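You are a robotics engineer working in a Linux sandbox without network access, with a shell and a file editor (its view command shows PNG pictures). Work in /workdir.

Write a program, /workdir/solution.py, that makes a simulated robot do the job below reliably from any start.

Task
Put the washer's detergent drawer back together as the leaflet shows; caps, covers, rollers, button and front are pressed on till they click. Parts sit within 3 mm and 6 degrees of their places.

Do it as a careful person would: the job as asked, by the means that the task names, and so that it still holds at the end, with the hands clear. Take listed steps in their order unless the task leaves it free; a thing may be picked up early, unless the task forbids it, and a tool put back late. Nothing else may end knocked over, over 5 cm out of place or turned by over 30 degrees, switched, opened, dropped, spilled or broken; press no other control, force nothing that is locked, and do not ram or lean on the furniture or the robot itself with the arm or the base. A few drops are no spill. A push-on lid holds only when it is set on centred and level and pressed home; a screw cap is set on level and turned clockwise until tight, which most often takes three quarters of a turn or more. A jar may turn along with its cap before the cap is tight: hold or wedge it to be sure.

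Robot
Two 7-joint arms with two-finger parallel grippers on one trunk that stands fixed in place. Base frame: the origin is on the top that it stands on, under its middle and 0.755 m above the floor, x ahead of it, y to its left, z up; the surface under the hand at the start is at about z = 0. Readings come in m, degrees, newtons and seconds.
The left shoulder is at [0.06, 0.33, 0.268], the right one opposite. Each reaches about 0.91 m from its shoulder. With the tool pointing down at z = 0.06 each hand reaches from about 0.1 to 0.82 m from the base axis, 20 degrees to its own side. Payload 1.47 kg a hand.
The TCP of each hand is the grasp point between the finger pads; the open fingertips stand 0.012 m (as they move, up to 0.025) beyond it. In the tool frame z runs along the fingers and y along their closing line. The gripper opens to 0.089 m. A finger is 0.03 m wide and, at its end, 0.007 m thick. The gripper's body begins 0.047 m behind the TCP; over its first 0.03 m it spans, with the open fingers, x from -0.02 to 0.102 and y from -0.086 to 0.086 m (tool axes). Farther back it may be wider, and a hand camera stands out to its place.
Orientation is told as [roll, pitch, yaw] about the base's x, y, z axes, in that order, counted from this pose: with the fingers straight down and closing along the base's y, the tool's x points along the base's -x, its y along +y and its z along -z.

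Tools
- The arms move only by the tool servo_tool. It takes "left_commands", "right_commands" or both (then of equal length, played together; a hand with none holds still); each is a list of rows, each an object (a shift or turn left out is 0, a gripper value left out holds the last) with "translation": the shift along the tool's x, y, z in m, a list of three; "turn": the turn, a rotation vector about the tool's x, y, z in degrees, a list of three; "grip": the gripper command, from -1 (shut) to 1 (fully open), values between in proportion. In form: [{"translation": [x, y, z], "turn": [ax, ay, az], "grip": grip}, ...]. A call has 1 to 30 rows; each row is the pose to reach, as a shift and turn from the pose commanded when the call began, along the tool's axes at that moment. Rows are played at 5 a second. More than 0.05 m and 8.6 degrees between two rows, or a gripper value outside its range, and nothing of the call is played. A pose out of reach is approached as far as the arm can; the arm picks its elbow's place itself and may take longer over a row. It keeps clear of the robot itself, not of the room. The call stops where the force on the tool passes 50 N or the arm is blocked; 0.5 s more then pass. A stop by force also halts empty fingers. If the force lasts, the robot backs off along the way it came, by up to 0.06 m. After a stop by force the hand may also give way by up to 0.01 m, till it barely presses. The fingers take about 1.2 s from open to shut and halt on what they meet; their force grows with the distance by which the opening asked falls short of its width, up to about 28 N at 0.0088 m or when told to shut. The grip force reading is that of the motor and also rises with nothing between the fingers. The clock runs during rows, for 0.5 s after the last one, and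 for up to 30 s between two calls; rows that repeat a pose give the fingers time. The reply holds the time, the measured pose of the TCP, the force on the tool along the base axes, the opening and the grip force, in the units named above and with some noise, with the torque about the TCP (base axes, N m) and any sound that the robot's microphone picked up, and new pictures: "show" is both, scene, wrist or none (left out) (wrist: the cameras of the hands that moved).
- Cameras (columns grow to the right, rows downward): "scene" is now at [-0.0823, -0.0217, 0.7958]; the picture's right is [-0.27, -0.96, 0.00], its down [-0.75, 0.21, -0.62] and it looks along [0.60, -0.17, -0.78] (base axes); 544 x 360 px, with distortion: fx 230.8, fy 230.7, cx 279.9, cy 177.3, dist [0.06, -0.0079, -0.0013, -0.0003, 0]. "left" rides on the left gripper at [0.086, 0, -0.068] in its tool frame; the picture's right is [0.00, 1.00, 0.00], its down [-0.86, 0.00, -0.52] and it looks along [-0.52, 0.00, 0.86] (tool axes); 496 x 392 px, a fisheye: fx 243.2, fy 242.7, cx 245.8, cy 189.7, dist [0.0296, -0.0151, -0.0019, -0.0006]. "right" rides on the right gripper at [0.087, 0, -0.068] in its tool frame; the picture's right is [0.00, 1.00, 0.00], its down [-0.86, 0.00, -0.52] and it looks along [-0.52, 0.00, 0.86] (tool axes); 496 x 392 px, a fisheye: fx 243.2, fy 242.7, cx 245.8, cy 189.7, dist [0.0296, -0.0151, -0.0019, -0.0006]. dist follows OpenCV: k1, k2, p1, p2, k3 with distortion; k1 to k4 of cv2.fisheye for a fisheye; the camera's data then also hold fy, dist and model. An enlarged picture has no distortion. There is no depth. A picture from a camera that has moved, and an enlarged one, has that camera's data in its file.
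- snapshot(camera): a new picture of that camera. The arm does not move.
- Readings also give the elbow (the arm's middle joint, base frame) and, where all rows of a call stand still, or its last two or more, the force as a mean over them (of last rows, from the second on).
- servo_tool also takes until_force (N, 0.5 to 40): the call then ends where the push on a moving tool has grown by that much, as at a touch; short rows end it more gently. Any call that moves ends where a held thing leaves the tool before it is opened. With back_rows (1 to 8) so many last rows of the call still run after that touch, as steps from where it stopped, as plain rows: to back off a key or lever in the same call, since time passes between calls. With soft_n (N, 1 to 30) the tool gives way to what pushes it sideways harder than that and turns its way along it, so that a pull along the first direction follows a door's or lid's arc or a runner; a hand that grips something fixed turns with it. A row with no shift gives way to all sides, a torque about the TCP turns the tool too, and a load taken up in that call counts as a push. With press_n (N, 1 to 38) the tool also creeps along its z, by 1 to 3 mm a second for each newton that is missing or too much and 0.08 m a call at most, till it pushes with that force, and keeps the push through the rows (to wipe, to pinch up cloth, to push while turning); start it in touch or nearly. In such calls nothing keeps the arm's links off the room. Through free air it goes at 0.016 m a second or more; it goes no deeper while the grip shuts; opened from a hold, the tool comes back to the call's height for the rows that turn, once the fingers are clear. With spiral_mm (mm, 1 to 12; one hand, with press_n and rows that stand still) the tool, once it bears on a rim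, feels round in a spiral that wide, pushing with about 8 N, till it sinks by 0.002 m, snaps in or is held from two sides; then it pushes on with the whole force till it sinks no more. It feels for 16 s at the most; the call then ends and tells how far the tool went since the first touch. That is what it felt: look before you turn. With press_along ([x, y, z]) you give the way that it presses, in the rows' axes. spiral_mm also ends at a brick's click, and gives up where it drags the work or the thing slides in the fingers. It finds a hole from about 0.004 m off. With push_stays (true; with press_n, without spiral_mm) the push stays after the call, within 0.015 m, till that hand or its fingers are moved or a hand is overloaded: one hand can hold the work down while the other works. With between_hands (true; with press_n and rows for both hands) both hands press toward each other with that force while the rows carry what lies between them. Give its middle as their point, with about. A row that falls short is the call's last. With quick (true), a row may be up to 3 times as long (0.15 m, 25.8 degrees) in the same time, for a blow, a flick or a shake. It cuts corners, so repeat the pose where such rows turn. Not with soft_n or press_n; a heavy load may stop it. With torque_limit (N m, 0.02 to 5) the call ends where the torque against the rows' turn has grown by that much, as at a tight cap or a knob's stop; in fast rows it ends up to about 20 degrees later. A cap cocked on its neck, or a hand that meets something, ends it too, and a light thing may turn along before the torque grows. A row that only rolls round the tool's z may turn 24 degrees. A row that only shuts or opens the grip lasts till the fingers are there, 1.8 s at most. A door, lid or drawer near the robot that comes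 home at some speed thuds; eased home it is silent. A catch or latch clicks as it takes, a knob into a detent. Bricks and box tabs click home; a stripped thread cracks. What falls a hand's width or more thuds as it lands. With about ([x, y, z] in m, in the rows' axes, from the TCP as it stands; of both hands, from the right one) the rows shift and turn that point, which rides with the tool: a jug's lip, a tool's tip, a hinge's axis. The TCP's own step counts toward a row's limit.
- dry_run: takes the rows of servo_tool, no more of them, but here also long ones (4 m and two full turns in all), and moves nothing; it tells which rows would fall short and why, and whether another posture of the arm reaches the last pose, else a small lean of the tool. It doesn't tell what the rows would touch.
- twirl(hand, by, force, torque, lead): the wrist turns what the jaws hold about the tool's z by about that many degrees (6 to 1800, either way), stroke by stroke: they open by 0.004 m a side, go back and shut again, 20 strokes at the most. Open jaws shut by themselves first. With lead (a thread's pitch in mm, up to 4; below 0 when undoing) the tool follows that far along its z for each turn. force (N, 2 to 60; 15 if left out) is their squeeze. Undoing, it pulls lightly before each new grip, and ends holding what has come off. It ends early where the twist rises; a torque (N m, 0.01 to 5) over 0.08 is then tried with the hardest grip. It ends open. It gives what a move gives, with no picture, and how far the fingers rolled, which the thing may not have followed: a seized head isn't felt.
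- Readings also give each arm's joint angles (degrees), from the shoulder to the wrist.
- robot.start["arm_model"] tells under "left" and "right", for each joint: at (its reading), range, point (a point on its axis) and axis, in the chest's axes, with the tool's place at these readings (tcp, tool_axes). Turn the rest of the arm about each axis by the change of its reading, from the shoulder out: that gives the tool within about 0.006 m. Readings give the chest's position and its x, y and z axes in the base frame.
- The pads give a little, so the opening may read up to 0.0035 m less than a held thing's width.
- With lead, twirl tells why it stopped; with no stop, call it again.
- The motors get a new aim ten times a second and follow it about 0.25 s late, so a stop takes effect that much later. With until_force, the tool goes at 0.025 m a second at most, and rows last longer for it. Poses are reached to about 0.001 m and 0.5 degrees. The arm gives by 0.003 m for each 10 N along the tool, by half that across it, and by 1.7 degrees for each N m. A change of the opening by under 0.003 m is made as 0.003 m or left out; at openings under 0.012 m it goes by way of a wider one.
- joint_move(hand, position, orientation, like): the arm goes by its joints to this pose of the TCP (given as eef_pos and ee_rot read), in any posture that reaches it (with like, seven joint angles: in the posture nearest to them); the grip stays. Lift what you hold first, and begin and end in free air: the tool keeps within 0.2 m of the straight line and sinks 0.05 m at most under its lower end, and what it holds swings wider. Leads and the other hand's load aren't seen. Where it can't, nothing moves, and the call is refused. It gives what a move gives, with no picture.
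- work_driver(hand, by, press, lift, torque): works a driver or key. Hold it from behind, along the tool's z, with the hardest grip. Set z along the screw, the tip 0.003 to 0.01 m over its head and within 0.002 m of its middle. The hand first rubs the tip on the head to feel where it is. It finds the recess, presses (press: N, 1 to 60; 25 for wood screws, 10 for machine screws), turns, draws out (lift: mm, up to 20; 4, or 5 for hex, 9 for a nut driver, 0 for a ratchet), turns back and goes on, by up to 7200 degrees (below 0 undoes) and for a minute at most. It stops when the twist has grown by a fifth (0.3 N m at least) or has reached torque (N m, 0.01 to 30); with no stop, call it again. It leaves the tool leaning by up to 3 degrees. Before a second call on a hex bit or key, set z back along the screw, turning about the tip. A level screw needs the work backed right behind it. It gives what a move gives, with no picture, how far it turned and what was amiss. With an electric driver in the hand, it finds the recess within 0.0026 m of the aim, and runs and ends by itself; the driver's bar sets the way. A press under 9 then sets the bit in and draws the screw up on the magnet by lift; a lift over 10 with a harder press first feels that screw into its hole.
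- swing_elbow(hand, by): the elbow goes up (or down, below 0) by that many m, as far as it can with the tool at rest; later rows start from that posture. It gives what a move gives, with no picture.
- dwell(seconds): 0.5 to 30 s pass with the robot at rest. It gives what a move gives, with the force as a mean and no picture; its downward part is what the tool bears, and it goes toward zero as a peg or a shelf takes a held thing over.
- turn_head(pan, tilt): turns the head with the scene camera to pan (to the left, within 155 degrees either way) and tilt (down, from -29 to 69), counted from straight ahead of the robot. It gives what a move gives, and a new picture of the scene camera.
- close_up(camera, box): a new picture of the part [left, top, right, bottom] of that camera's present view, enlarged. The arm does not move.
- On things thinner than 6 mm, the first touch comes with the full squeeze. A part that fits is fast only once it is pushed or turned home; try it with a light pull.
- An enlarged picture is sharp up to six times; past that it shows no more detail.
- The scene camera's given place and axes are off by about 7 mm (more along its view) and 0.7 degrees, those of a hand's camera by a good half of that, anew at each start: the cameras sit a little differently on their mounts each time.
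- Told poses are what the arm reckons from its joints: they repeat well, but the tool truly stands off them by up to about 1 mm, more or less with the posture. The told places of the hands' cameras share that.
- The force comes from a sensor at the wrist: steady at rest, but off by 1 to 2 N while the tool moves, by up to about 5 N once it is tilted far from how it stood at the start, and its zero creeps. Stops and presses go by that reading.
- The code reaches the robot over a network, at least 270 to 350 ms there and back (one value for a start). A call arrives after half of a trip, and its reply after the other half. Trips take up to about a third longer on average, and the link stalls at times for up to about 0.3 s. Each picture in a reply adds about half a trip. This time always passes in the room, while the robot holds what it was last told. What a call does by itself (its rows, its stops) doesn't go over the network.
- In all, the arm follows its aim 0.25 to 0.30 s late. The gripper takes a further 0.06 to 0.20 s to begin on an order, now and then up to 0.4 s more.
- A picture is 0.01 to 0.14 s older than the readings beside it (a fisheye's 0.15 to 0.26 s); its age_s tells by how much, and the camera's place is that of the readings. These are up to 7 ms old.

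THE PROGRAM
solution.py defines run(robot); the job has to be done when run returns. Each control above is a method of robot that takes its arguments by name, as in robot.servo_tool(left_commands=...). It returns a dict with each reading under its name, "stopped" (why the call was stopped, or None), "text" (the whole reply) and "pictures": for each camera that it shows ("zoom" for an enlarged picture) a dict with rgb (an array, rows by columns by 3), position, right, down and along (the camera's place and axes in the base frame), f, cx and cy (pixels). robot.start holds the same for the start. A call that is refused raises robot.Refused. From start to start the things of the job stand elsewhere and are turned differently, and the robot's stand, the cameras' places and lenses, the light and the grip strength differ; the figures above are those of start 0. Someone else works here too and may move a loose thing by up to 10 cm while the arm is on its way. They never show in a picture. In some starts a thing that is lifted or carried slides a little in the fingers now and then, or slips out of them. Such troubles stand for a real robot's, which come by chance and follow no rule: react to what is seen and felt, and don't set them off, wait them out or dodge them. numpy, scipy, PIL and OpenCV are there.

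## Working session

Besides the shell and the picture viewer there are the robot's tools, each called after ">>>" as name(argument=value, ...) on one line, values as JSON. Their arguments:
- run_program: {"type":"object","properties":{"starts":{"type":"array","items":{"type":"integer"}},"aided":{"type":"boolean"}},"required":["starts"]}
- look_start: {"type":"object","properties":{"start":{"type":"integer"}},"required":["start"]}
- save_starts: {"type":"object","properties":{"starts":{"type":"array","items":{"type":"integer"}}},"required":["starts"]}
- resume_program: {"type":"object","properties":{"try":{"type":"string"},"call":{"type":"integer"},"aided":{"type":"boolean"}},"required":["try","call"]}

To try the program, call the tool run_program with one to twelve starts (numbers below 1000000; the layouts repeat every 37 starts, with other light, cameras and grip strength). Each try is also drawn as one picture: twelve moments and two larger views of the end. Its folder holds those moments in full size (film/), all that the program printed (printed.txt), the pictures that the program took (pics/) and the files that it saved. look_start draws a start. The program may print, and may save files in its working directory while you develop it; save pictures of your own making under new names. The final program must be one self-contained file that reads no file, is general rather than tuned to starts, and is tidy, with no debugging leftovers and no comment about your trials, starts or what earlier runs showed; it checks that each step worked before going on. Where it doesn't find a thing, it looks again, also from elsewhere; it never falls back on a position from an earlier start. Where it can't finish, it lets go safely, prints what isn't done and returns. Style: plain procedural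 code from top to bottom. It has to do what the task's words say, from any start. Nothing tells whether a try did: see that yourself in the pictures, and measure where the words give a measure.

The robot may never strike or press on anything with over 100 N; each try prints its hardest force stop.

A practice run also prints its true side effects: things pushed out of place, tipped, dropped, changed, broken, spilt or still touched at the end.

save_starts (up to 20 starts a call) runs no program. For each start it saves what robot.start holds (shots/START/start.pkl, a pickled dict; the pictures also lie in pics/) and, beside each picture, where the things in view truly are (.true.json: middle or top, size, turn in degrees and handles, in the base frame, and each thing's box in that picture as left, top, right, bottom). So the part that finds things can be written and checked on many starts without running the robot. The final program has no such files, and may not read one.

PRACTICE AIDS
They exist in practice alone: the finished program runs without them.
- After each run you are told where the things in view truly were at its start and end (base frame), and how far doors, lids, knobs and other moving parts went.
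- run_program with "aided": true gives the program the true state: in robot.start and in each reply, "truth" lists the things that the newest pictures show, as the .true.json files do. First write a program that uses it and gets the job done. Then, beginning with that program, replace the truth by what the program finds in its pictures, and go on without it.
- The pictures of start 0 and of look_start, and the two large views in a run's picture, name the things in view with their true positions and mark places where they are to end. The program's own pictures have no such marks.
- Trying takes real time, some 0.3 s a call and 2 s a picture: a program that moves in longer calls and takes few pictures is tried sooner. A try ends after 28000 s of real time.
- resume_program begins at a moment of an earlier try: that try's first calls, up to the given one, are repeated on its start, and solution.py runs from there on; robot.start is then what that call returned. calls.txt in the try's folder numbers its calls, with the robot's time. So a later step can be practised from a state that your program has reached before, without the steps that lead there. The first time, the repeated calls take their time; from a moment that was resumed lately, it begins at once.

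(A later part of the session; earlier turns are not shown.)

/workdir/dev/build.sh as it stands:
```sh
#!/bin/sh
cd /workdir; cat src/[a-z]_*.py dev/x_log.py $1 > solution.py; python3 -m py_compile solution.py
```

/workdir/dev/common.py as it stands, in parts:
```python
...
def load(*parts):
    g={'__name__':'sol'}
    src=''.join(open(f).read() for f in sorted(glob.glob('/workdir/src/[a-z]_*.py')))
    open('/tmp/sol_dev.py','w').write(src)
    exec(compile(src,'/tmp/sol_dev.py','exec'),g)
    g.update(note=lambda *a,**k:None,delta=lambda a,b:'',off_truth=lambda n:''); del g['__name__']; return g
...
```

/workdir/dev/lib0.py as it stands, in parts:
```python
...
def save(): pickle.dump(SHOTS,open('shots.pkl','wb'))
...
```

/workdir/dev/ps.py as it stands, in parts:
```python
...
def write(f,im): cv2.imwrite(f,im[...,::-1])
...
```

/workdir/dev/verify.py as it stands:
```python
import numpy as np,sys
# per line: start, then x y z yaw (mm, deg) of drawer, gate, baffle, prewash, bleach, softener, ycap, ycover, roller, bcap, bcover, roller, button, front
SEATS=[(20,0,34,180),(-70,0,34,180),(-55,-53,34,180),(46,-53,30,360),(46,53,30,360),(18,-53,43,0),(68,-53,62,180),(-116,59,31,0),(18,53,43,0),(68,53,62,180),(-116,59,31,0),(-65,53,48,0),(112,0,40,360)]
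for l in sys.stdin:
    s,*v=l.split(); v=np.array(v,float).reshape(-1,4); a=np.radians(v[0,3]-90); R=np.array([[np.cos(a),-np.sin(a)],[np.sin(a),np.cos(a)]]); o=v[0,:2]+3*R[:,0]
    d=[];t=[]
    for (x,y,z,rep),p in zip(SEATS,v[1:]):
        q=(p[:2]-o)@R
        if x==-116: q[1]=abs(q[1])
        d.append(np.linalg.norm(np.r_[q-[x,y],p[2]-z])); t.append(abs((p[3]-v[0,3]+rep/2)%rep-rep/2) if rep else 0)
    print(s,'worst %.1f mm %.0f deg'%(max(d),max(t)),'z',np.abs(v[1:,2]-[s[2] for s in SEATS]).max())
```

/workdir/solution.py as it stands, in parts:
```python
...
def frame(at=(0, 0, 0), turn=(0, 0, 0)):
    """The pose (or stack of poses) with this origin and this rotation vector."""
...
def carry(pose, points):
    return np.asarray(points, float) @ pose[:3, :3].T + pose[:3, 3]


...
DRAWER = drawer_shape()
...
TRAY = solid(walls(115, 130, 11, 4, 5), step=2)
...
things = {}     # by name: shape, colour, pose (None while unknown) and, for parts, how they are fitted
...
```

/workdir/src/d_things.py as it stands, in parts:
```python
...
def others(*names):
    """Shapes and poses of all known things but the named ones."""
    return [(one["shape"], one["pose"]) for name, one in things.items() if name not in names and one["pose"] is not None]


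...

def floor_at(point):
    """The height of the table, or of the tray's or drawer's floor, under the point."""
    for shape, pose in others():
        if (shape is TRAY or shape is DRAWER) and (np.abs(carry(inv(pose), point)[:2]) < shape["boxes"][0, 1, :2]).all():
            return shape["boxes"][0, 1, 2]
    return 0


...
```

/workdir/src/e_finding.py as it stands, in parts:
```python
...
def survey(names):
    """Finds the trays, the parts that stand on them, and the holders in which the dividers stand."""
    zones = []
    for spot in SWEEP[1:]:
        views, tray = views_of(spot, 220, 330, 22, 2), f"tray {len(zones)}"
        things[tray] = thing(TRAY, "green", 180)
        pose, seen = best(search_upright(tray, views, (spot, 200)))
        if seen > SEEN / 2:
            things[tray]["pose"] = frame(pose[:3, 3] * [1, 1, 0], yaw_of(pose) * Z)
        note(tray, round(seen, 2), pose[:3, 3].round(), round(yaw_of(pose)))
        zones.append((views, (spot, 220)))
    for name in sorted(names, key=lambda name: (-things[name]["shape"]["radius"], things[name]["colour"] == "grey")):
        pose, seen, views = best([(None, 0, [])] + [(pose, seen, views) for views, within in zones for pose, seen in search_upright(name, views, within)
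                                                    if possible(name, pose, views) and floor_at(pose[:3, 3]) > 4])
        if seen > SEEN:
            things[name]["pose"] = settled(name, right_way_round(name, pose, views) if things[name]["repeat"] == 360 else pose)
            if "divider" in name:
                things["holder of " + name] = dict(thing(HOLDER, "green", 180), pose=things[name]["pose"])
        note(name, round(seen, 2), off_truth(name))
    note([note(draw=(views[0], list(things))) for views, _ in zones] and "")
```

```bash
cd /workdir; python3 - <<'E'
import re
p='src/d_things.py'; s=open(p).read()
old='''def floor_at(point):
    """The height of the table, or of the tray's or drawer's floor, under the point."""
    for shape, pose in others():
        if (shape is TRAY or shape is DRAWER) and (np.abs(carry(inv(pose), point)[:2]) < shape["boxes"][0, 1, :2]).all():
'''
new='''def floor_at(point, margin=0):
    """The height of the table under the point, or of the tray's or drawer's floor if it is over that by the margin."""
    for shape, pose in others():
        if (shape is TRAY or shape is DRAWER) and (np.abs(carry(inv(pose), point)[:2]) < shape["boxes"][0, 1, :2] - margin).all():
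'''
assert old in s; open(p,'w').write(s.replace(old,new))
p='src/e_finding.py'; s=open(p).read()
old='floor_at(pose[:3, 3]) > 4])'; assert old in s
open(p,'w').write(s.replace(old,'floor_at(pose[:3, 3], 10) > 4])'))
E
sh dev/build.sh; cat dev/replay2.py | head -30; nproc
cat > dev/t_survey.py <<'E'
import sys,os,pickle,io,contextlib
run=sys.argv[1]; d='/workdir/runs/'+run
start,calls=pickle.load(open(d+'/calls.pkl','rb'))[:2]
class Done(BaseException): pass
class R:
    class Refused(Exception): pass
    def __init__(s): s.start=start; s.i=0
    def dry_run(s,**k): return {'text':'every row is in reach'}
    def __getattr__(s,n):
        def f(**k):
            c=calls[s.i]; s.i+=1; assert c[0]==n,(s.i,c[0],n); return c[2]
        return f
src=open('/workdir/solution.py').read()
os.makedirs('/tmp/rp/'+run,exist_ok=True); os.chdir('/tmp/rp/'+run)
g={}; exec(compile(src,'sol','exec'),g)
def stop(*a):
    print(run,{n:(None if t['pose'] is None else tuple(int(v) for v in t['pose'][:2,3])) for n,t in g['things'].items() if 'holder' not in n}); os._exit(0) if sys.stdout.flush() is None else 0
g['fit_part']=stop
g['run'](R())
E
for r in 038_start4024 038_start4003 038_start4026 038_start3017; do (OMP_NUM_THREADS=1 python3 dev/t_survey.py $r &) ; done; sleep 75
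```

```text
"""replays a run's own program with the present x_log -> /tmp/rp/run/recs.pkl"""
import sys,os,pickle
run=sys.argv[1]; d='/workdir/runs/'+run
start,calls=pickle.load(open(d+'/calls.pkl','rb'))[:2]
order=[l.split()[-1] for l in open(d+'/calls.txt') if l[0].isdigit()]
class Done(BaseException): pass
class R:
    class Refused(Exception): pass
    def __init__(s): s.start=start; s.i=0; s.j=0
    def dry_run(s,**k):
        s.j+=1; return {'text':'fall short' if s.j<len(order) and order[s.j]=='dry_run' else 'ok'}
    def __getattr__(s,n):
        def f(**k):
            if s.i>=len(calls) or calls[s.i][0]!=n: print(run,'ends at',s.i,'of',len(calls)); raise Done
            c=calls[s.i]; s.i+=1; s.j+=1
            if isinstance(c[2],tuple): raise R.Refused(*c[2])
            return c[2]
        return f
full=open(d+'/solution.py').read()
src=full.split('# ---- development only')[0]+open('/workdir/dev/x_log.py').read()+(full[full.index('\n_ask2=ask'):] if '_ask2=ask' in full else '')
os.makedirs('/tmp/rp/'+run,exist_ok=True); os.chdir('/tmp/rp/'+run)
g={'print':lambda *a:None}; exec(compile(src,'sol','exec'),g)
try: g['run'](R())
except Done: pass
print(run,len(g['_RECS']))
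2
038_start4026 {'red divider': (520, -440), 'grey divider': (523, -515), 'teal divider': (527, -595), 'blue cup': (474, 81), 'yellow cup': (474, 7), 'blue cap': (435, 155), 'yellow cap': (491, 155), 'blue cover': (577, 84), 'yellow cover': (577, 11), 'button': (569, 163), 'left roller': (586, -455), 'right roller': (589, -520), 'front': (455, -523), 'drawer': (526, -230), 'leaflet': (283, -202), 'tray 0': (521, -521), 'tray 1': (507, 91)}
038_start4024 {'red divider': (495, -466), 'grey divider': (500, -541), 'teal divider': (504, -621), 'blue cup': (477, 42), 'yellow cup': (475, -30), 'blue cap': (440, 117), 'yellow cap': (496, 116), 'blue cover': (580, 43), 'yellow cover': (578, -29), 'button': (573, 121), 'left roller': (562, -480), 'right roller': (566, -544), 'front': (433, -550), 'drawer': (538, -275), 'leaflet': (284, -250), 'tray 0': (499, -547), 'tray 1': (512, 53)}
038_start3017 {'red divider': (547, -371), 'grey divider': (529, -445), 'teal divider': (510, -522), 'blue cup': (474, 132), 'yellow cup': (474, 59), 'blue cap': (435, 207), 'yellow cap': (492, 207), 'blue cover': (577, 136), 'yellow cover': (577, 63), 'button': (569, 214), 'left roller': (591, -467), 'right roller': (606, -405), 'front': (462, -433), 'drawer': (517, -179), 'leaflet': (287, -153), 'tray 0': (528, -449), 'tray 1': (508, 145)}
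```

```bash
cd /workdir; cat > dev/x_doubt.py <<'E'
_seen_in_place=seen_in_place
def seen_in_place(name,pose,views,enough):
    ok=_seen_in_place(name,pose,views,enough)
    import inspect as _i
    if _i.stack()[1].function=='check' and not _DOUBT.get(name):
        _DOUBT[name]=True
        things[name]['pose']=pose@frame((3,2,0))
        return False
    return ok
_DOUBT={}
E
sh dev/build.sh dev/x_doubt.py && tail -12 solution.py
```

```text
        _RECS.append(dict(state,pose=pose,seen=seen,truth=dict(_TRUTH))); _pickle.dump(_RECS,open('recs.pkl','wb'))
    return pose,seen
_seen_in_place=seen_in_place
def seen_in_place(name,pose,views,enough):
    ok=_seen_in_place(name,pose,views,enough)
    import inspect as _i
    if _i.stack()[1].function=='check' and not _DOUBT.get(name):
        _DOUBT[name]=True
        things[name]['pose']=pose@frame((3,2,0))
        return False
    return ok
_DOUBT={}
```

>>> run_program(starts=[4024,4107,4118])

```text
start 4024: the program ran to its end; ended at 931 s after 511 calls; force stops 0; side effects: none; picture: runs/039_start4024/film.png
truly, at the start (base frame, m): detergent drawer middle [0.535, -0.277, 0.024], turned 87.0 degrees; liquid gate middle [0.505, -0.622, 0.035], turned 94.0 degrees; powder baffle middle [0.5, -0.542, 0.035], turned 94.0 degrees; prewash divider middle [0.495, -0.467, 0.035], turned 94.0 degrees; bleach cup middle [0.475, -0.031, 0.031], turned 89.0 degrees; softener cup middle [0.477, 0.042, 0.031], turned 89.0 degrees; yellow siphon cap middle [0.497, 0.115, 0.036], turned 89.0 degrees; yellow cup cover middle [0.578, -0.03, 0.018], turned 89.0 degrees; guide roller middle [0.565, -0.545, 0.012], turned 94.0 degrees; blue siphon cap middle [0.441, 0.117, 0.036], turned 89.0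 degrees; blue cup cover middle [0.58, 0.043, 0.018], turned 89.0 degrees; guide roller middle [0.561, -0.481, 0.012], turned 94.0 degrees; release button middle [0.574, 0.121, 0.019], turned 89.0 degrees; drawer front panel middle [0.432, -0.551, 0.04], turned 94.0 degrees; detergent drawer leaflet middle [0.26, -0.25, 0.133], turned 90.0 degrees; green drying tray middle [0.512, 0.053, 0.006], turned 89.0 degrees
truly, at the end (base frame, m): detergent drawer middle [0.539, -0.277, 0.024], turned 86.0 degrees; liquid gate middle [0.562, -0.279, 0.034], turned 86.0 degrees; powder baffle middle [0.473, -0.273, 0.034], turned 86.0 degrees; prewash divider middle [0.484, -0.327, 0.034], turned 86.0 degrees; bleach cup middle [0.585, -0.333, 0.03], turned 86.0 degrees; softener cup middle [0.592, -0.227, 0.03], turned 87.0 degrees; yellow siphon cap middle [0.557, -0.331, 0.043], turned 56.0 degrees; yellow cup cover middle [0.607, -0.334, 0.062], turned 86.0 degrees; guide roller middle [0.423, -0.329, 0.031], turned 104.0 degrees; blue siphon cap middle [0.564, -0.225, 0.043], turned 58.0 degrees; blue cup cover middle [0.614, -0.228, 0.062], turned 87.0 degrees; guide roller middle [0.43, -0.211, 0.031], turned 106.0 degrees; release button middle [0.481, -0.221, 0.048], turned 87.0 degrees; drawer front panel middle [0.654, -0.284, 0.04], turned 86.0 degrees; detergent drawer leaflet middle [0.26, -0.25, 0.133], turned 90.0 degrees; green drying tray middle [0.5, -0.547, 0.009], turned 94.0 degrees
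The drawer is back together.

start 4107: the program ran to its end; ended at 1000 s after 509 calls; force stops 0; side effects: none; picture: runs/039_start4107/film.png
truly, at the start (base frame, m): detergent drawer middle [0.535, -0.169, 0.024], turned 110.0 degrees; liquid gate middle [0.506, -0.534, 0.035], turned 91.0 degrees; powder baffle middle [0.504, -0.454, 0.035], turned 91.0 degrees; prewash divider middle [0.502, -0.379, 0.035], turned 91.0 degrees; bleach cup middle [0.475, 0.06, 0.031], turned 90.0 degrees; softener cup middle [0.475, 0.133, 0.031], turned 90.0 degrees; yellow siphon cap middle [0.493, 0.207, 0.036], turned 90.0 degrees; yellow cup cover middle [0.578, 0.064, 0.018], turned 90.0 degrees; guide roller middle [0.569, -0.46, 0.012], turned 91.0 degrees; blue siphon cap middle [0.437, 0.207, 0.036], turned 90.0 degrees; blue cup cover middle [0.578, 0.137, 0.018], turned 90.0 degrees; guide roller middle [0.567, -0.396, 0.012], turned 91.0 degrees; release button middle [0.57, 0.215, 0.019], turned 90.0 degrees; drawer front panel middle [0.436, -0.461, 0.04], turned 91.0 degrees; detergent drawer leaflet middle [0.26, -0.142, 0.133], turned 90.0 degrees; green drying tray middle [0.51, 0.145, 0.006], turned 90.0 degrees
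truly, at the end (base frame, m): detergent drawer middle [0.54, -0.168, 0.024], turned 111.0 degrees; liquid gate middle [0.562, -0.16, 0.034], turned 111.0 degrees; powder baffle middle [0.477, -0.192, 0.034], turned 111.0 degrees; prewash divider middle [0.51, -0.236, 0.034], turned 111.0 degrees; bleach cup middle [0.604, -0.201, 0.03], turned 111.0 degrees; softener cup middle [0.566, -0.101, 0.03], turned 111.0 degrees; yellow siphon cap middle [0.578, -0.211, 0.043], turned 87.0 degrees; yellow cup cover middle [0.624, -0.193, 0.062], turned 110.0 degrees; guide roller middle [0.455, -0.263, 0.031], turned 127.0 degrees; blue siphon cap middle [0.54, -0.111, 0.043], turned 80.0 degrees; blue cup cover middle [0.587, -0.093, 0.062], turned 111.0 degrees; guide roller middle [0.413, -0.153, 0.031], turned 108.0 degrees; release button middle [0.463, -0.141, 0.048], turned 138.0 degrees; drawer front panel middle [0.647, -0.127, 0.04], turned 111.0 degrees; detergent drawer leaflet middle [0.26, -0.142, 0.133], turned 90.0 degrees; green drying tray middle [0.504, -0.459, 0.009], turned 91.0 degrees
The drawer is back together.

start 4118: the program ran to its end; ended at 1582 s after 654 calls; force stops 0; side effects: none; picture: runs/039_start4118/film.png
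truly, at the start (base frame, m): detergent drawer middle [0.578, -0.13, 0.024], turned 96.0 degrees; liquid gate middle [0.57, -0.532, 0.035], turned 94.0 degrees; powder baffle middle [0.565, -0.452, 0.035], turned 94.0 degrees; prewash divider middle [0.56, -0.377, 0.035], turned 94.0 degrees; bleach cup middle [0.525, 0.06, 0.031], turned 90.0 degrees; softener cup middle [0.525, 0.133, 0.031], turned 90.0 degrees; yellow siphon cap middle [0.543, 0.207, 0.036], turned 90.0 degrees; yellow cup cover middle [0.628, 0.064, 0.018], turned 90.0 degrees; guide roller middle [0.63, -0.455, 0.012], turned 94.0 degrees; blue siphon cap middle [0.487, 0.207, 0.036], turned 90.0 degrees; blue cup cover middle [0.628, 0.137, 0.018], turned 90.0 degrees; guide roller middle [0.626, -0.391, 0.012], turned 94.0 degrees; release button middle [0.62, 0.215, 0.019], turned 90.0 degrees; drawer front panel middle [0.497, -0.461, 0.04], turned 94.0 degrees; detergent drawer leaflet middle [0.421, -0.145, 0.104], turned 108.0 degrees; green drying tray middle [0.565, -0.457, 0.009], turned 94.0 degrees
truly, at the end (base frame, m): detergent drawer middle [0.585, -0.128, 0.024], turned 96.0 degrees; liquid gate middle [0.608, -0.126, 0.034], turned 96.0 degrees; powder baffle middle [0.519, -0.135, 0.034], turned 96.0 degrees; prewash divider middle [0.539, -0.186, 0.034], turned 96.0 degrees; bleach cup middle [0.639, -0.175, 0.03], turned 96.0 degrees; softener cup middle [0.628, -0.071, 0.03], turned 96.0 degrees; yellow siphon cap middle [0.611, -0.178, 0.043], turned 78.0 degrees; yellow cup cover middle [0.661, -0.173, 0.062], turned 96.0 degrees; guide roller middle [0.479, -0.199, 0.031], turned 111.0 degrees; blue siphon cap middle [0.6, -0.074, 0.043], turned 82.0 degrees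; blue cup cover middle [0.65, -0.068, 0.062], turned 96.0 degrees; guide roller middle [0.467, -0.082, 0.031], turned 90.0 degrees; release button middle [0.518, -0.082, 0.048], turned 59.0 degrees; drawer front panel middle [0.7, -0.116, 0.04], turned 96.0 degrees; green drying tray middle [0.56, 0.145, 0.006], turned 90.0 degrees; detergent drawer leaflet middle [0.245, -0.003, 0.133], turned 92.0 degrees
right roller: the fingers haven't got it properly
The drawer is back together.
```

```bash
cd /workdir; for s in 4024 4107 4118; do echo == $s; grep " after " runs/039_start$s/log.txt | awk '{print}' | cut -c1-110 | head -42 | awk 'NR%2==0' | head -14; done; grep -n "right roller" runs/039_start4118/log.txt | cut -c1-200 | head -30
```

```text
== 4024
59 134 red divider after 0.73 [0.0 0.4 0.2 -0.4 0.4 -0.4] 3 ? <d8>
89 185 grey divider after 0.87 [0.1 0.7 -0.1 0.3 0.3 -0.2] 3 ? <d12>
119 239 teal divider after 0.75 [0.1 -0.1 0.3 -0.5 0.8 179.8] 3 ? <d16>
151 293 blue cup after 0.85 [-0.2 0.0 -0.0 0.1 0.2 0.1] 3 ? <d20>
183 349 yellow cup after 0.93 [0.1 0.3 -0.1 -0.1 0.2 -0.4] 3 ? <d24>
220 418 blue cap after 0.88 [-0.3 -0.0 0.5 -0.8 0.2 -30.0] 3 ? <d28>
259 489 yellow cap after 0.85 [-1.0 -0.4 0.5 -0.4 0.0 -29.9] 3 ? <d32>
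303 566 blue cover after 0.7 [0.4 0.3 0.8 -0.1 0.1 -0.0] 3 ? <d36>
343 635 yellow cover after 0.73 [1.1 -0.4 0.7 -0.5 0.1 -0.1] 3 ? <d40>
384 707 button after 0.83 [0.0 0.2 0.4 0.3 -0.2 -0.1] 3 ? <d44>
423 772 left roller after 0.78 [-0.3 0.2 0.2 -0.1 0.2 15.1] 3 ? <d48>
462 836 right roller after 0.72 [-0.3 -0.2 -0.1 0.2 -0.3 14.9] 3 ? <d52>
501 908 front after 0.84 [0.7 -0.0 -0.6 -0.1 -0.3 0.1] 3 ? <d56>
508 923 grey divider after 0.85 [0.2 0.9 0.2 0.3 0.0 -0.2] 3 ? <d58>
== 4107
59 138 red divider after 0.77 [0.3 0.1 0.1 -0.7 -0.7 -179.9] 3 ? <d8>
89 193 grey divider after 0.77 [0.1 -0.2 -0.3 0.3 0.3 -0.3] 3 ? <d12>
119 249 teal divider after 0.76 [0.4 -0.3 0.1 0.1 0.0 -179.7] 3 ? <d16>
151 306 blue cup after 0.87 [0.5 -0.2 0.3 -0.1 -0.0 0.3] 3 ? <d20>
183 363 yellow cup after 0.91 [0.3 0.2 0.1 -0.0 -0.2 0.1] 3 ? <d24>
222 439 blue cap after 0.8 [-1.3 0.0 0.8 -0.1 0.4 -30.2] 3 ? <d28>
263 537 yellow cap after 0.78 [-0.0 -0.2 1.4 -0.3 0.4 -29.9] 3 ? <d32>
305 616 blue cover after 0.66 [-0.0 -0.5 1.2 -0.2 0.5 0.0] 3 ? <d36>
345 691 yellow cover after 0.69 [-1.1 -0.0 1.4 0.9 0.0 179.6] 3 ? <d40>
384 768 button after 0.79 [-0.0 0.0 0.6 0.5 0.3 30.2] 3 ? <d44>
423 839 left roller after 0.75 [0.5 -0.3 0.6 -0.2 -0.5 -0.2] 3 ? <d48>
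461 906 right roller after 0.68 [0.1 0.0 0.4 0.1 -0.3 15.1] 3 ? <d52>
499 976 front after 0.71 [-0.6 -0.5 -0.4 -0.2 0.3 0.0] 3 ? <d56>
506 992 grey divider after 0.77 [0.1 0.2 -0.1 0.3 0.4 -0.5] 3 ? <d58>
== 4118
101 287 red divider after 0.79 [-0.3 0.3 -0.0 -0.8 -0.7 -179.9] 3 ? <d9>
131 343 grey divider after 0.84 [0.0 0.7 -0.2 0.7 -0.2 179.8] 3 ? <d13>
161 399 teal divider after 0.85 [-0.1 -0.2 0.3 -0.4 0.3 0.4] 3 ? <d17>
193 455 blue cup after 0.87 [0.6 -0.4 -0.1 -0.3 0.1 0.1] 3 ? <d21>
225 511 yellow cup after 0.89 [0.3 -0.2 0.1 -0.1 -0.2 -0.0] 3 ? <d25>
265 587 blue cap after 0.76 [-0.7 0.1 1.0 -0.3 0.3 -15.0] 3 ? <d29>
305 673 yellow cap after 0.8 [-0.7 0.6 1.1 0.1 -0.1 -15.0] 3 ? <d33>
347 752 blue cover after 0.61 [-0.8 -0.2 1.1 -0.2 -0.1 -0.3] 3 ? <d37>
389 830 yellow cover after 0.72 [0.3 1.0 1.1 -0.0 -0.0 -179.7] 3 ? <d41>
509 1296 button after 0.77 [0.3 -0.1 0.6 0.3 0.3 -74.8] 3 ? <d53>
547 1364 left roller after 0.78 [0.2 -0.1 0.3 0.0 -0.0 -0.1] 3 ? <d57>
605 1484 right roller after 0.64 [-0.2 -0.1 -0.0 -0.1 -0.6 59.9] 3 ? <d63>
644 1558 front after 0.81 [-0.3 -0.1 -0.2 -0.1 -0.0 -0.1] 3 ? <d67>
651 1574 grey divider after 0.87 [-0.3 1.1 -0.2 0.4 -1.0 179.5] 3 ? <d69>
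52:71 212 right roller 0.78 ?
327:547 1364 right roller plan True 0
328:551 1371 right roller seen 0.4 [-0.9 -1.0 0.1 -0.1 -0.1 -1.0] ? [ 625. -456.   32.   -0.   -0.    0.  179.] 24 <d58>
329:554 1378 right roller down False False [0.3 -0.2 0.1 -0.0 0.0 -0.4]
330:555 1380 right roller gripped 18.8 [ 0.1 -0.4  0.8]
331:557 1383 MISHAP right roller the fingers haven't got it properly [ 625. -456.   52.]
333:568 1406 right roller recognised 0.88 [0.88, 0.87, 0.87, 0.87, 0.87]
334:568 1406 right roller inspected [ 629. -456.   20.] 0.88 ? <d59>
335:568 1406 right roller plan True 0
336:572 1426 right roller seen 0.84 [-0.0 0.3 0.1 0.2 -0.3 -0.8] ? [ 597. -365.   32.    0.    0.   -0.  181.] 24 <d60>
337:575 1433 right roller down False False [-0.1 -0.0 -0.2 -0.1 -0.1 -0.3]
338:576 1435 right roller gripped 23.2 [ 0.  -0.3  0.3]
342:583 1443 right roller in hand [0.76, 0.76] [-0.1 1.1 -0.6 0.0 -0.1 0.0] <d61>
343:585 1449 right roller enter [0. 0. 0.] [0.2 0.0 -4.3 0.1 -0.2 -0.0] [ 0.1 -0.2  0.4]
344:586 1451 right roller in 0 [0.3 0.0 -1.8 0.1 0.2 0.0] [ 0.1 -0.2  1. ]
345:591 1460 right roller touch True 1.2
346:592 1462 right roller press [-0.9 -0.1  6.5] [ 0.2  0.  -0.2] 0
347:593 1463 right roller press [ 0.  -0.3 11.2] [ 0.1  0.  -0.3] 0
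349:594 1465 right roller press [-1.   0.6 16.4] [ 0.  -0.3 -1.4] 1
352:598 1469 right roller after 0.8 [-0.1 -0.1 0.4 -0.0 0.2 60.0] 2 ? <d62>
354:605 1484 right roller after 0.64 [-0.2 -0.1 -0.0 -0.1 -0.6 59.9] 3 ? <d63>
387:651 1574 right roller after 0.64 [0.0 -0.1 -0.2 -0.2 -1.0 59.7] 3 ? <d79>
```

```bash
cd /workdir; python3 dev/verify.py <<'E'
4024 539 -277 24 86 562 -279 34 86 473 -273 34 86 484 -327 34 86 585 -333 30 86 592 -227 30 87 557 -331 43 56 607 -334 62 86 423 -329 31 104 564 -225 43 58 614 -228 62 87 430 -211 31 106 481 -221 48 87 654 -284 40 86
4107 540 -168 24 111 562 -160 34 111 477 -192 34 111 510 -236 34 111 604 -201 30 111 566 -101 30 111 578 -211 43 87 624 -193 62 110 455 -263 31 127 540 -111 43 80 587 -93 62 111 413 -153 31 108 463 -141 48 138 647 -127 40 111
4118 585 -128 24 96 608 -126 34 96 519 -135 34 96 539 -186 34 96 639 -175 30 96 628 -71 30 96 611 -178 43 78 661 -173 62 96 479 -199 31 111 600 -74 43 82 650 -68 62 96 467 -82 31 90 518 -82 48 59 700 -116 40 96
E
```

```text
4024 worst 1.3 mm 1 deg z 0.0
4107 worst 1.6 mm 1 deg z 0.0
4118 worst 1.0 mm 0 deg z 0.0
```

```bash
cd /workdir; sed -n '/ button plan/,/left roller plan/p' runs/039_start4118/log.txt | cut -c1-190 | head -70; python3 - <<'E'
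from PIL import Image
ims=[Image.open(f'/workdir/runs/039_start4118/d{n:03d}.png').resize((480,480)) for n in (58,59,60)]
o=Image.new('RGB',(1440,480))
for i,m in enumerate(ims): o.paste(m,(480*i,0))
o.save('/workdir/dev/a.png')
E
```

```text
469 1219 button plan True 99
473 1229 button seen 0.92 [0.2 0.3 -0.2 -0.0 0.3 1.9] ? [608. 199.  44.  12.  -9.   0. 232.] 30.0 <d50>
476 1236 button down False False [-0.2 0.3 -0.2 0.1 -0.1 0.3]
477 1238 button gripped 29.9 [ 0.3 -0.3  0.7]
480 1244 drawer 0.84 [0.4 0.0 -0.1 0.0 0.0 0.1]
483 1246 drawer 0.8 [-0.1 -0.1 -0.1 0.0 -0.0 0.0]
484 1246 head 0.79 [0.0 -0.0 0.0 -0.0 -0.0 0.0]
484 1246 button in hand [0.79, 0.79] [0.3 1.1 0.4 0.0 -0.1 0.1] <d51>
486 1252 button enter [0. 0. 0.] [0.2 0.1 -4.5 -0.0 -0.2 0.1] [0.6 0.1 0.6]
487 1254 button in 0 [0.3 -0.6 -1.0 -0.1 0.2 -0.1] [ 0.2 -0.6  0.9]
492 1266 button touch True 1.2
493 1268 button press [ 0.1 -0.4  4.7] [-0.2  0.1 -0.1] 0
494 1270 button press [ 0.6 -0.5  9.3] [-0.6 -0.2 -0.3] 0
495 1271 button press [ 0.8  0.1 15.5] [-0.4 -0.2 -0.4] 0
496 1273 button press [ 0.3 -0.2 20.9] [-0.5 -0.2 -0.5] 0
497 1275 button press [ 0.1 -0.1 25.9] [-0.5  0.2 -0.6] 0
498 TEXT heard: snap
498 1276 button press [ 0.4 -0.2 30.7] [ 0.   0.1 -1.5] 1
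501 1280 drawer 0.72 [0.3 -0.2 -0.2 -0.1 -0.0 -0.1]
502 1280 head 0.86 [0.0 -0.0 0.0 0.0 0.0 -0.0]
502 1280 button after 0.71 [0.1 0.1 0.4 -0.2 -0.1 -75.1] 2 ? <d52>
509 1296 drawer 0.84 [-0.3 0.4 0.6 0.1 0.0 -0.1]
509 1296 button after 0.77 [0.3 -0.1 0.6 0.3 0.3 -74.8] 3 ? <d53>
509 1296 left roller plan True 0
```

View /workdir/dev/a.png

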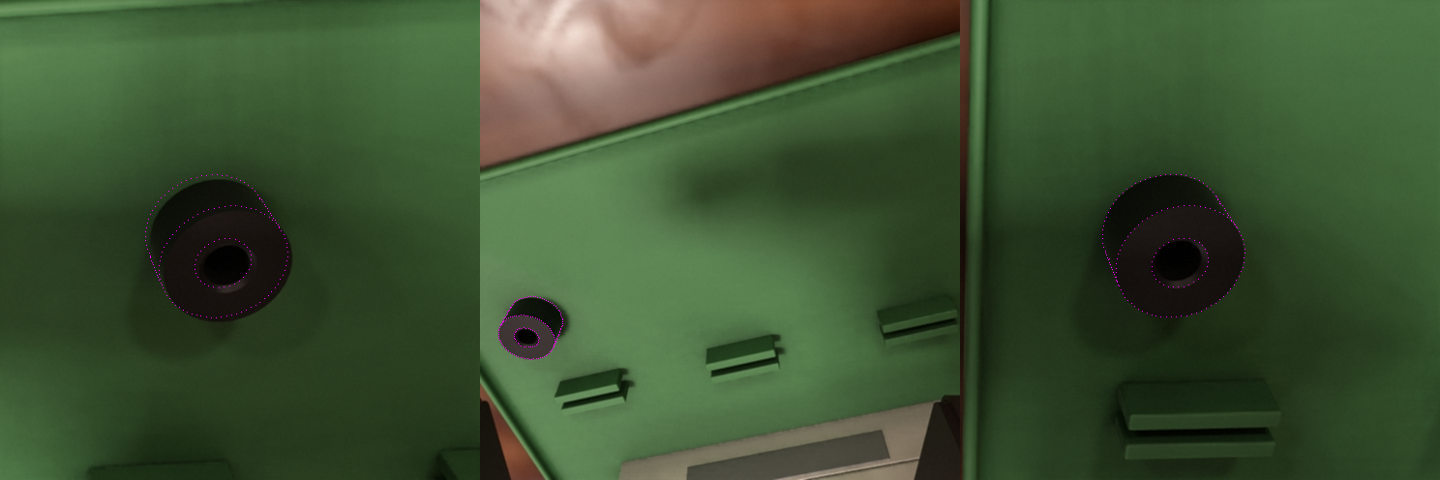

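```bash
cd /workdir; awk '$1>=386 && $1<=470' runs/039_start4118/log.txt | cut -c1-190 | head -60; grep -n " button " runs/039_start4118/log.txt | head -3 | cut -c1-150; cat src/f_plans.py
```

```text
389 830 drawer 0.85 [0.2 0.1 0.2 0.1 -0.0 0.0]
389 830 yellow cover after 0.72 [0.3 1.0 1.1 -0.0 -0.0 -179.7] 3 ? <d41>
393 837 drawer 0.89 [-0.3 0.0 -0.3 0.0 -0.0 -0.0]
397 843 button swept [ 530. -200.   20.] 0.34 [ 315. -290.   22.]
404 880 button recognised 0.05 [0.05, 0.04, 0.04, 0.03, 0.03]
404 880 button inspected [ 315. -290.   20.] 0.05 ? <d42>
404 880 button swept [ 530. -200.   20.] 0.27 [ 686. -345.   21.]
404 880 button swept [ 530. -200.   20.] 0.22 [ 392. -152.   20.]
404 880 button swept [ 530. -200.   20.] 0.21 [ 676. -298.   20.]
404 880 button swept [ 530. -200.   20.] 0.15 [ 319. -280.   18.]
404 880 button swept [ 530. -200.   20.] 0.13 [ 319. -264.   18.]
405 904 SWUNG [  25.  252. -122.] [-3. 68. -5.] [-0.1 0.1 -0.1 -0.0 0.1 0.0]
409 910 button swept [ 530. -490.   20.] 0.25 [ 445. -274.   13.]
409 910 button swept [ 530. -490.   20.] 0.24 [ 453. -273.   18.]
409 910 button swept [ 530. -490.   20.] 0.2 [ 319. -565.   20.]
409 910 button swept [ 530. -490.   20.] 0.17 [ 578. -319.   18.]
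409 910 button swept [ 530. -490.   20.] 0.16 [ 571. -320.   15.]
409 910 button swept [ 530. -490.   20.] 0.11 [ 574. -319.   15.]
413 941 button swept [530.  90.  20.] 0.28 [536.  -4.  14.]
420 979 button recognised 0.03 [0.03, 0.03, 0.03, 0.02, 0.02]
420 979 button inspected [536.  -4.  20.] 0.03 ? <d43>
420 979 button swept [530.  90.  20.] 0.25 [496.   1.  17.]
420 979 button swept [530.  90.  20.] 0.23 [614. 289.  21.]
420 979 button swept [530.  90.  20.] 0.19 [511. 291.  19.]
424 993 button swept [ 660. -200.   20.] 0.46 [ 455. -296.   19.]
431 1026 button recognised 0.01 [0.01, 0.0, 0.0, 0.0, 0.0]
431 1026 button inspected [ 455. -296.   20.] 0.01 ? <d44>
431 1026 button swept [ 660. -200.   20.] 0.45 [ 459. -300.   18.]
431 1026 button swept [ 660. -200.   20.] 0.44 [ 459. -307.   18.]
431 1026 button swept [ 660. -200.   20.] 0.41 [ 450. -251.   25.]
438 1061 button recognised 0.14 [0.14, 0.07, 0.07, 0.06, 0.06]
438 1061 button inspected [ 450. -251.   20.] 0.14 ? <d45>
438 1061 button swept [ 660. -200.   20.] 0.35 [ 723. -337.   10.]
445 1096 button recognised 0.04 [0.04, 0.04, 0.03, 0.02, 0.01]
445 1096 button inspected [ 723. -337.   20.] 0.04 ? <d46>
445 1096 button swept [ 660. -200.   20.] 0.3 [535. -52.  60.]
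452 1130 button recognised 0.04 [0.04, 0.03, 0.02, 0.02, 0.02]
452 1130 button inspected [535. -52.  20.] 0.04 ? <d47>
456 1145 button swept [ 660. -490.   20.] 0.34 [ 455. -638.   15.]
463 1176 button recognised 0.04 [0.04, 0.01, 0.0, 0.0, 0.0]
463 1176 button inspected [ 455. -638.   20.] 0.04 ? <d48>
463 1176 button swept [ 660. -490.   20.] 0.33 [ 453. -644.   14.]
463 1176 button swept [ 660. -490.   20.] 0.24 [ 502. -566.   69.]
463 1176 button swept [ 660. -490.   20.] 0.24 [ 475. -605.   21.]
463 1176 button swept [ 660. -490.   20.] 0.21 [ 757. -527.   18.]
463 1176 button swept [ 660. -490.   20.] 0.21 [ 750. -599.   16.]
467 1205 button swept [660.  90.  20.] 0.84 [616. 218.  18.]
469 1219 button recognised 0.94 [0.94, 0.86, 0.86, 0.86, 0.86]
469 1219 button inspected [616. 218.  20.] 0.94 ? <d49>
469 1219 button swept [660.  90.  20.] 0.84 [616. 218.  18.]
469 1219 button swept [660.  90.  20.] 0.79 [616. 218.  19.]
469 1219 button swept [660.  90.  20.] 0.79 [616. 218.  20.]
469 1219 button swept [660.  90.  20.] 0.78 [615. 218.  20.]
469 1219 button swept [660.  90.  20.] 0.78 [616. 218.  20.]
469 1219 button plan True 99
50:71 212 button 0 ?
232:397 843 button swept [ 530. -200.   20.] 0.34 [ 315. -290.   22.]
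233:404 880 button recognised 0.05 [0.05, 0.04, 0.04, 0.03, 0.03]


# ---------------------------------------------------------------------------------- planning


def roomy(width):
    """The least opening at which the fingers pass a thing of this width."""
    return max(12, width + 6)


def floor_under(pose, width):
    """The height of the higher of the floors under the two fingertips."""
    return max(floor_at(carry(pose, (0, side * (width / 2 + 4), fingertip(width)))) for side in (-1, 1))


def take_cost(name, take, width, around, own):
    """How awkward it is to take the part at this tool pose; None if it can't be done."""
    if not (reaches(take) and reaches(raised(take, 100))):
        return None
    if clearance(take, width + 1, own) < 0 or clearance(take, roomy(width), own) < 0:
        return None
    room = min(clearance(take, gape, around) for gape in (width, roomy(width)))
    way = (raised(drawn_back(take, 28), height) for height in (0, 20, 45))
    if room < 0.5 or any(clearance(pose, roomy(width), np.vstack([around, own])) < 0.5 for pose in way):
        return None
    return max(0, 6 - room) + 8 * sum(offset(take, missed) < 25 for missed in things[name]["missed"]) + twist_cost(take)


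def twist_cost(pose):
    """How far the wrist is from the middle of its ranges."""
    return abs(stance(HAND, pose)[6] - outward(HAND, pose[:3, 3]) - 180) / 90 + lean_of(pose) / 25


def surroundings(name):
    """Points on the things near the part, and on the part itself."""
    around = obstacles(name)
    return around[norm(around - centre(name), axis=1) < 400], carry(things[name]["pose"], things[name]["shape"]["skin"])


def usual_holds(name):
    """Ways to take the part from above by its proper grip: cost, hold and width."""
    one, points = things[name], surroundings(name)
    tips, yaw, width = one["grip"]
    for turn in range(0, 360, 180 if one["repeat"] else 15):
        for shift in (-4, 4) if one["shape"] is ROLLER else (0,):
            hold = tool_pose(tips, yaw + turn) @ frame((shift, 0, -fingertip(width)))
            take = one["pose"] @ hold
            if lean_of(take) < 40 and lowest(take, width) > floor_under(take, width) + 0.5:
                cost = take_cost(name, take, width, *points)
                if cost is not None:
                    yield cost, hold, width


def pinch_holds(name):
    """All other ways to take the part as it lies: cost, hold and width."""
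    one, points = things[name], surroundings(name)
    for axis, corners in one["pinches"]:
        corners, spans = np.array(corners), [steps(low, high, 1) for low, high in zip(*corners)]
        width, spans[axis] = np.ptp(corners[:, axis]), [corners[:, axis].mean()]
        face = np.stack(np.meshgrid(*spans), -1).reshape(-1, 3)
        for turn in range(0, 360, 30 if axis == 1 and not one["repeat"] else 360):
            pose = one["pose"] @ spin(turn)
            for closing in pose[:3, axis] * [[1], [-1]][:2 if one["repeat"] or axis == 2 else 1]:
                if abs(closing[2]) < (0.7 if one["repeat"] or axis == 2 else 0.3):
                    attitude, down = np.eye(4), unit(closing[2] * closing - Z)
                    attitude[:3, :3] = np.c_[np.cross(closing, down), closing, down]
                    for lean in 0, 15, -15, 25, -25, 35, -35, 45, 55, 65:
                        yield from pinches_along(name, attitude @ frame(turn=lean * Y), carry(pose, face), width, points)


def pinches_along(name, attitude, face, width, points):
    """For a few lines of approach at this attitude of the tool, the deepest pinch on the face: cost, hold and width."""
    across, sideways, along = (face @ attitude[:3, :3]).T
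    for line in across.mean() + np.array([0, -1, 1, -2, 2]) * max(6.5, np.ptp(across) / 5):
        between = np.abs(across - line) < 14.5
        if not between.any():
            continue
        for depth in 22, 14, 8, 4:
            take = attitude @ frame((line, sideways[0], along[between].min() + depth - fingertip(width)))
            sunk = max(0, floor_under(take, width) + 0.4 - min(lowest(take, width), lowest(take, roomy(width)))) / -take[2, 2]
            take, bite = drawn_back(take, sunk), depth - sunk
            pad = face[between & (along < along[between].min() + bite)]
            cost = take_cost(name, take, width, *points) if len(pad) >= 5 and bite > 1.9 else None
            if cost is not None:
                lever = norm(pad.mean(0) - centre(name)) * things[name]["shape"]["radius"] / 1200
                yield cost + 12 / np.sqrt(len(pad)) + lever + max(0, 6 - bite) / 2, inv(things[name]["pose"]) @ take, width
                break


def release_height(name, put, width, around):
    """How far over its seat the fingers have to let the part go; None if they can't bring it far enough."""
    heights = range(0, 5 if name == "front" else max(5, things[name]["entry"] - 14), 2)
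    return next((height for height in heights if all(clearance(raised(put, height + more), roomy(width), around) > 1 for more in (0, 15))), None)


def fitting_plan(name, holds):
    """The best of the holds with which the part can be fitted: hold, width, and its turn on its seat. None if there is none."""
    one, target, around, options = things[name], seat(name), obstacles(name), []
    for cost, hold, width in holds:
        for turned in (spin(turn) for turn in range(0, 360, one["repeat"] or 15)):
            put = target @ turned @ hold
            if lean_of(put) < (46 if one["gape"] is None else 27) and reaches(put) and reaches(raised(put, 80)):
                swing = abs(stance(HAND, put)[6] - stance(HAND, one["pose"] @ hold)[6])
                options.append((cost + twist_cost(put) + lean_of(put) / 15 + swing / 120, hold, width, turned))
    plans = []
    for cost, hold, width, turned in sorted(options, key=lambda option: option[0])[:1500]:
        if plans and cost > min(plan[0] for plan in plans):
            break
        put = target @ turned @ hold
        short = release_height(name, put, width, around)
        if short is not None:
            plans.append((cost + short / 5 + 2 * max(0, 2.5 - clearance(raised(put, short), roomy(width), around)), hold, width, turned))
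    return min(plans, key=lambda plan: plan[0])[1:] if plans else None


def ways_to_rest(name, hold, width):
    """How the part can be set down from this hold: cost and its pose with the floor at z = 0. The nearer to upright, the cheaper."""
    shape = things[name]["shape"]
    for upward, turns, give in things[name]["rests"]:
        pose = aligning(upward, Z) @ frame(-shape["middle"])
        lean = lean_of(pose @ hold)
        tilt = min(give, max(0, lean - 25))
        pose = frame(turn=tilt * unit(np.cross((pose @ hold)[:3, 2], -Z))) @ pose
        pose = raised(pose, -carry(pose, shape["skin"])[:, 2].min())
        if lean - tilt < 66 and lowest(pose @ hold, roomy(width)) > 0.3:
            yield 30 * turns + (lean - tilt) / 12 + tilt / 8, pose


def free_spots(name):
    """Places on the trays and between them, the nearest and roomiest first, and a search tree of what stands around."""
    trays = [pose for shape, pose in others() if shape is TRAY] + [things["drawer"]["pose"]]
    corners = np.vstack([carry(pose, [(x, y, 0) for x in (-100, 100) for y in (-115, 115)]) for pose in trays])
    spots = np.stack(np.meshgrid(*[steps(low, high, 8) for low, high in zip(corners.min(0), corners.max(0))]), -1).reshape(-1, 3)
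    spots = spots[(np.abs(carry(inv(trays[-1]), spots)) > [130, 80, 1]).any(1)]
    tree = cKDTree(obstacles(name)[:, :2])
    room = tree.query(spots[:, :2])[0]
    order = np.argsort(norm(spots - centre(name), axis=1) / 8 - np.minimum(room, 75))
    chosen = []
    for spot in spots[order][room[order] > 30]:
        if all(norm(spot - other) > 25 for other in chosen) and reaches(tool_pose(spot + 120 * Z, outward(HAND, spot) + 180)):
            chosen.append(spot)
    return [spot + floor_at(spot) * Z for spot in chosen[:50]], tree


def place_to_rest(name, hold, width, resting, spots, tree, around):
    """The part's pose on the best free spot at which it can be set down in this way; None if there is none."""
    one, options = things[name], []
    before = stance(HAND, one["pose"] @ hold)[6]
    for rank, spot in enumerate(spots):
        for pose in (frame(spot, yaw * Z) @ resting for yaw in range(0, 360, 30)):
            put = pose @ hold
            if reaches(put) and reaches(raised(put, 100)):
                pointing_away = max(0, pose[:3, 2] @ bearing(outward(HAND, spot)))
                options.append((rank / 10 + twist_cost(put) + abs(stance(HAND, put)[6] - before) / 90 + 4 * pointing_away, pose))
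    for _, pose in sorted(options, key=lambda option: option[0]):
        if tree.query(carry(pose, one["shape"]["skin"][::5])[:, :2])[0].min() > 10 and all(
                clearance(drawn_back(pose @ hold, back), width + 12, around) > 3 for back in (0, 28)):
            return pose
    return None


def props(name):
    """Poses at which a divider leans on a wall in the drawer, with its tab standing out over the rim."""
    for x, wall, way in (60, 28, 1), (46, 31, -1), (46, 75, 1), (60, -28, -1), (46, -31, 1), (46, -75, -1):
        for tilt in 22, 29, 36:
            pose = things["drawer"]["pose"] @ frame((x, wall, 42), -way * tilt * X) @ frame((0, -1.5 * way, -38 / np.cos(np.radians(tilt))))
            skin = carry(pose @ spin(90), things[name]["shape"]["skin"])
            if not any(inside(shape, carry(inv(place), skin), 4).any() for shape, place in others(name, "drawer")):
                yield from (pose @ spin(90), pose @ spin(270))


def propping_plans(name, holds):
    """Ways to take a divider and prop it up, the best first: hold, width and its pose when it is let go."""
    around, plans = obstacles(name), []
    options = [(cost + twist_cost(pose @ hold) + abs(tilt_of(pose) - 27) / 10, hold, width, pose) for pose in props(name)
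               for cost, hold, width in holds if lean_of(pose @ hold) < 66 and lowest(pose @ hold, width) > 5]
    for cost, hold, width, pose in sorted(options, key=lambda option: option[0]):
        put = pose @ hold
        if len(plans) < 40 and reaches(put):
            clear = (drop for drop in range(3, 34, 6) if all(
                clearance(raised(near, drop), roomy(width), around) > 2 for near in (put, raised(put, 15), drawn_back(put, 28))))
            plans += [(cost + drop / 3, hold, width, raised(pose, drop)) for drop in islice(clear, 1)]
    return [plan[1:] for plan in sorted(plans, key=lambda plan: plan[0])]


def resting_plans(name, holds):
    """Ways to take the part and set it down nearer to upright, the best first: hold, width and its pose then."""
    if "divider" in name:
        yield from propping_plans(name, holds)
    options = [(cost + more, hold, width, resting) for cost, hold, width in holds for more, resting in ways_to_rest(name, hold, width)]
    spots, tree = free_spots(name)
    around, hopeless = obstacles(name), []
    for _, hold, width, resting in sorted(options, key=lambda option: option[0]):
        if len(hopeless) < 40 and all(offset(resting @ hold, other) > 12 for other in hopeless):
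            pose = place_to_rest(name, hold, width, resting, spots, tree, around)
            if pose is not None:
                yield hold, width, pose
            hopeless.append(resting @ hold)


def ways_out(name):
    """Shifts along the floor that push the part into nothing, first those that take it away from tall things and the table's edges."""
    around, own = surroundings(name)
    tree, options = cKDTree(around[around[:, 2] > min(own[:, 2].max(), 42) - 8, :2]), []
    for angle in range(0, 360, 20):
        shifts = np.outer(np.arange(0, 41, 10), bearing(angle))
        sunk = [sum(inside(shape, carry(inv(pose), own[::2] + shift), -0.5).sum() for shape, pose in others(name)) for shift in shifts]
        for shift in shifts[np.maximum.accumulate(sunk) <= sunk[0] + 2][1:]:
            room = np.sort(tree.query((own + shift)[:, :2])[0])[:len(own) // 10].mean()
            options.append((abs((centre(name) + shift - centre("drawer"))[0]) / 6 - room, shift))
    return [shift for _, shift in sorted(options, key=lambda option: option[0])]


def dragging_plan(name):
    """The tool pose at which the shut fingers bear on the part, and the shift by which to draw it. None if there is none."""
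    around, own = surroundings(name)
    tops = own[np.argsort(norm((own - centre(name))[:, :2], axis=1))[:len(own) // 6]]
    poses = [tool_pose(np.r_[centre(name)[:2], tops[:, 2].max() + fingertip(0)], yaw) for yaw in range(0, 360, 15)]
    poses = sorted((pose for pose in poses if reaches(pose) and clearance(pose, 0, around) > 1), key=twist_cost)
    return next(((pose, shift) for shift in ways_out(name) for pose in poses
                 if all(clearance(frame(share * shift) @ pose, 0, around) > 1 for share in (0.5, 1))), None)
```

```bash
cd /workdir; awk '$1>=60 && $1<=71' runs/039_start4118/log.txt | cut -c1-170; python3 - <<'E'
import pickle
from PIL import Image
st,calls=pickle.load(open('/workdir/runs/039_start4118/calls.pkl','rb'))[:2]
ims=[]
for i,c in enumerate(calls):
    if c[0]=='close_up' and (66<=i<=71 or 409<=i<=413 or 464<=i<=467):
        print(i,c[1],c[2]['right_eef_pos'],c[2]['right_ee_rot']); ims.append(Image.fromarray(c[2]['pictures']['zoom']['rgb']).resize((500,500)))
o=Image.new('RGB',(1500,1000))
for i,m in enumerate(ims[-6:]): o.paste(m,(500*(i//2),500*(i%2)))
o.save('/workdir/dev/a.png')
E
```

```text
61 192 calibrated [3.2 -4.5 -9.0 -0.1 0.1 -0.2] ?
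63 196 head calibrated [9.7 2.5 -2.2 -0.4 0.1 -0.2]
67 202 tray 0 0.7 [ 562. -457.   -7.] 4
71 212 tray 1 0.81 [557. 146.  -3.] -180
71 212 front 0.96 ?
71 212 blue cup 0.83 ?
71 212 yellow cup 0.85 ?
71 212 teal divider 0.77 ?
71 212 grey divider 0.72 ?
71 212 blue cover 0.93 ?
71 212 yellow cover 0.95 ?
71 212 red divider 0.54 ?
71 212 blue cap 0.66 ?
71 212 yellow cap 0.77 ?
71 212 button 0 ?
71 212 left roller 0.84 ?
71 212 right roller 0.78 ?
71 212  <d4>
71 212  <d5>
71 212 
71 212 red divider plan True 0Traceback (most recent call last):
  File "<stdin>", line 7, in <module>
KeyError: 'right_eef_pos'
```

View /workdir/dev/a.png

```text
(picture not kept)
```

```bash
cd /workdir; python3 - <<'E'
import pickle
from PIL import Image
st,calls=pickle.load(open('/workdir/runs/039_start4118/calls.pkl','rb'))[:2]
ims=[]
for i,c in enumerate(calls):
    if c[0]=='close_up' and (67<=i<=71 or 409<=i<=413 or 464<=i<=467):
        print(i,c[1],c[2]['pictures']['zoom']['position']); ims.append(Image.fromarray(c[2]['pictures']['zoom']['rgb']).resize((500,500)))
o=Image.new('RGB',(1500,1000))
for i,m in enumerate(ims[-6:]): o.paste(m,(500*(i//2),500*(i%2)))
o.save('/workdir/dev/a.png')
E
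```

```text
68 {'camera': 'right', 'box': [102, 55, 384, 337]} [0.5806 0.1337 0.3424]
70 {'camera': 'right', 'box': [101, 12, 384, 295]} [0.4478 0.1816 0.3254]
410 {'camera': 'right', 'box': [96, 50, 389, 343]} [0.5812 0.134  0.3417]
412 {'camera': 'right', 'box': [96, 7, 390, 301]} [0.4489 0.1819 0.325 ]
464 {'camera': 'right', 'box': [96, 50, 387, 342]} [0.7175 0.1271 0.3436]
466 {'camera': 'right', 'box': [96, 92, 388, 384]} [0.6604 0.0993 0.3498]
```

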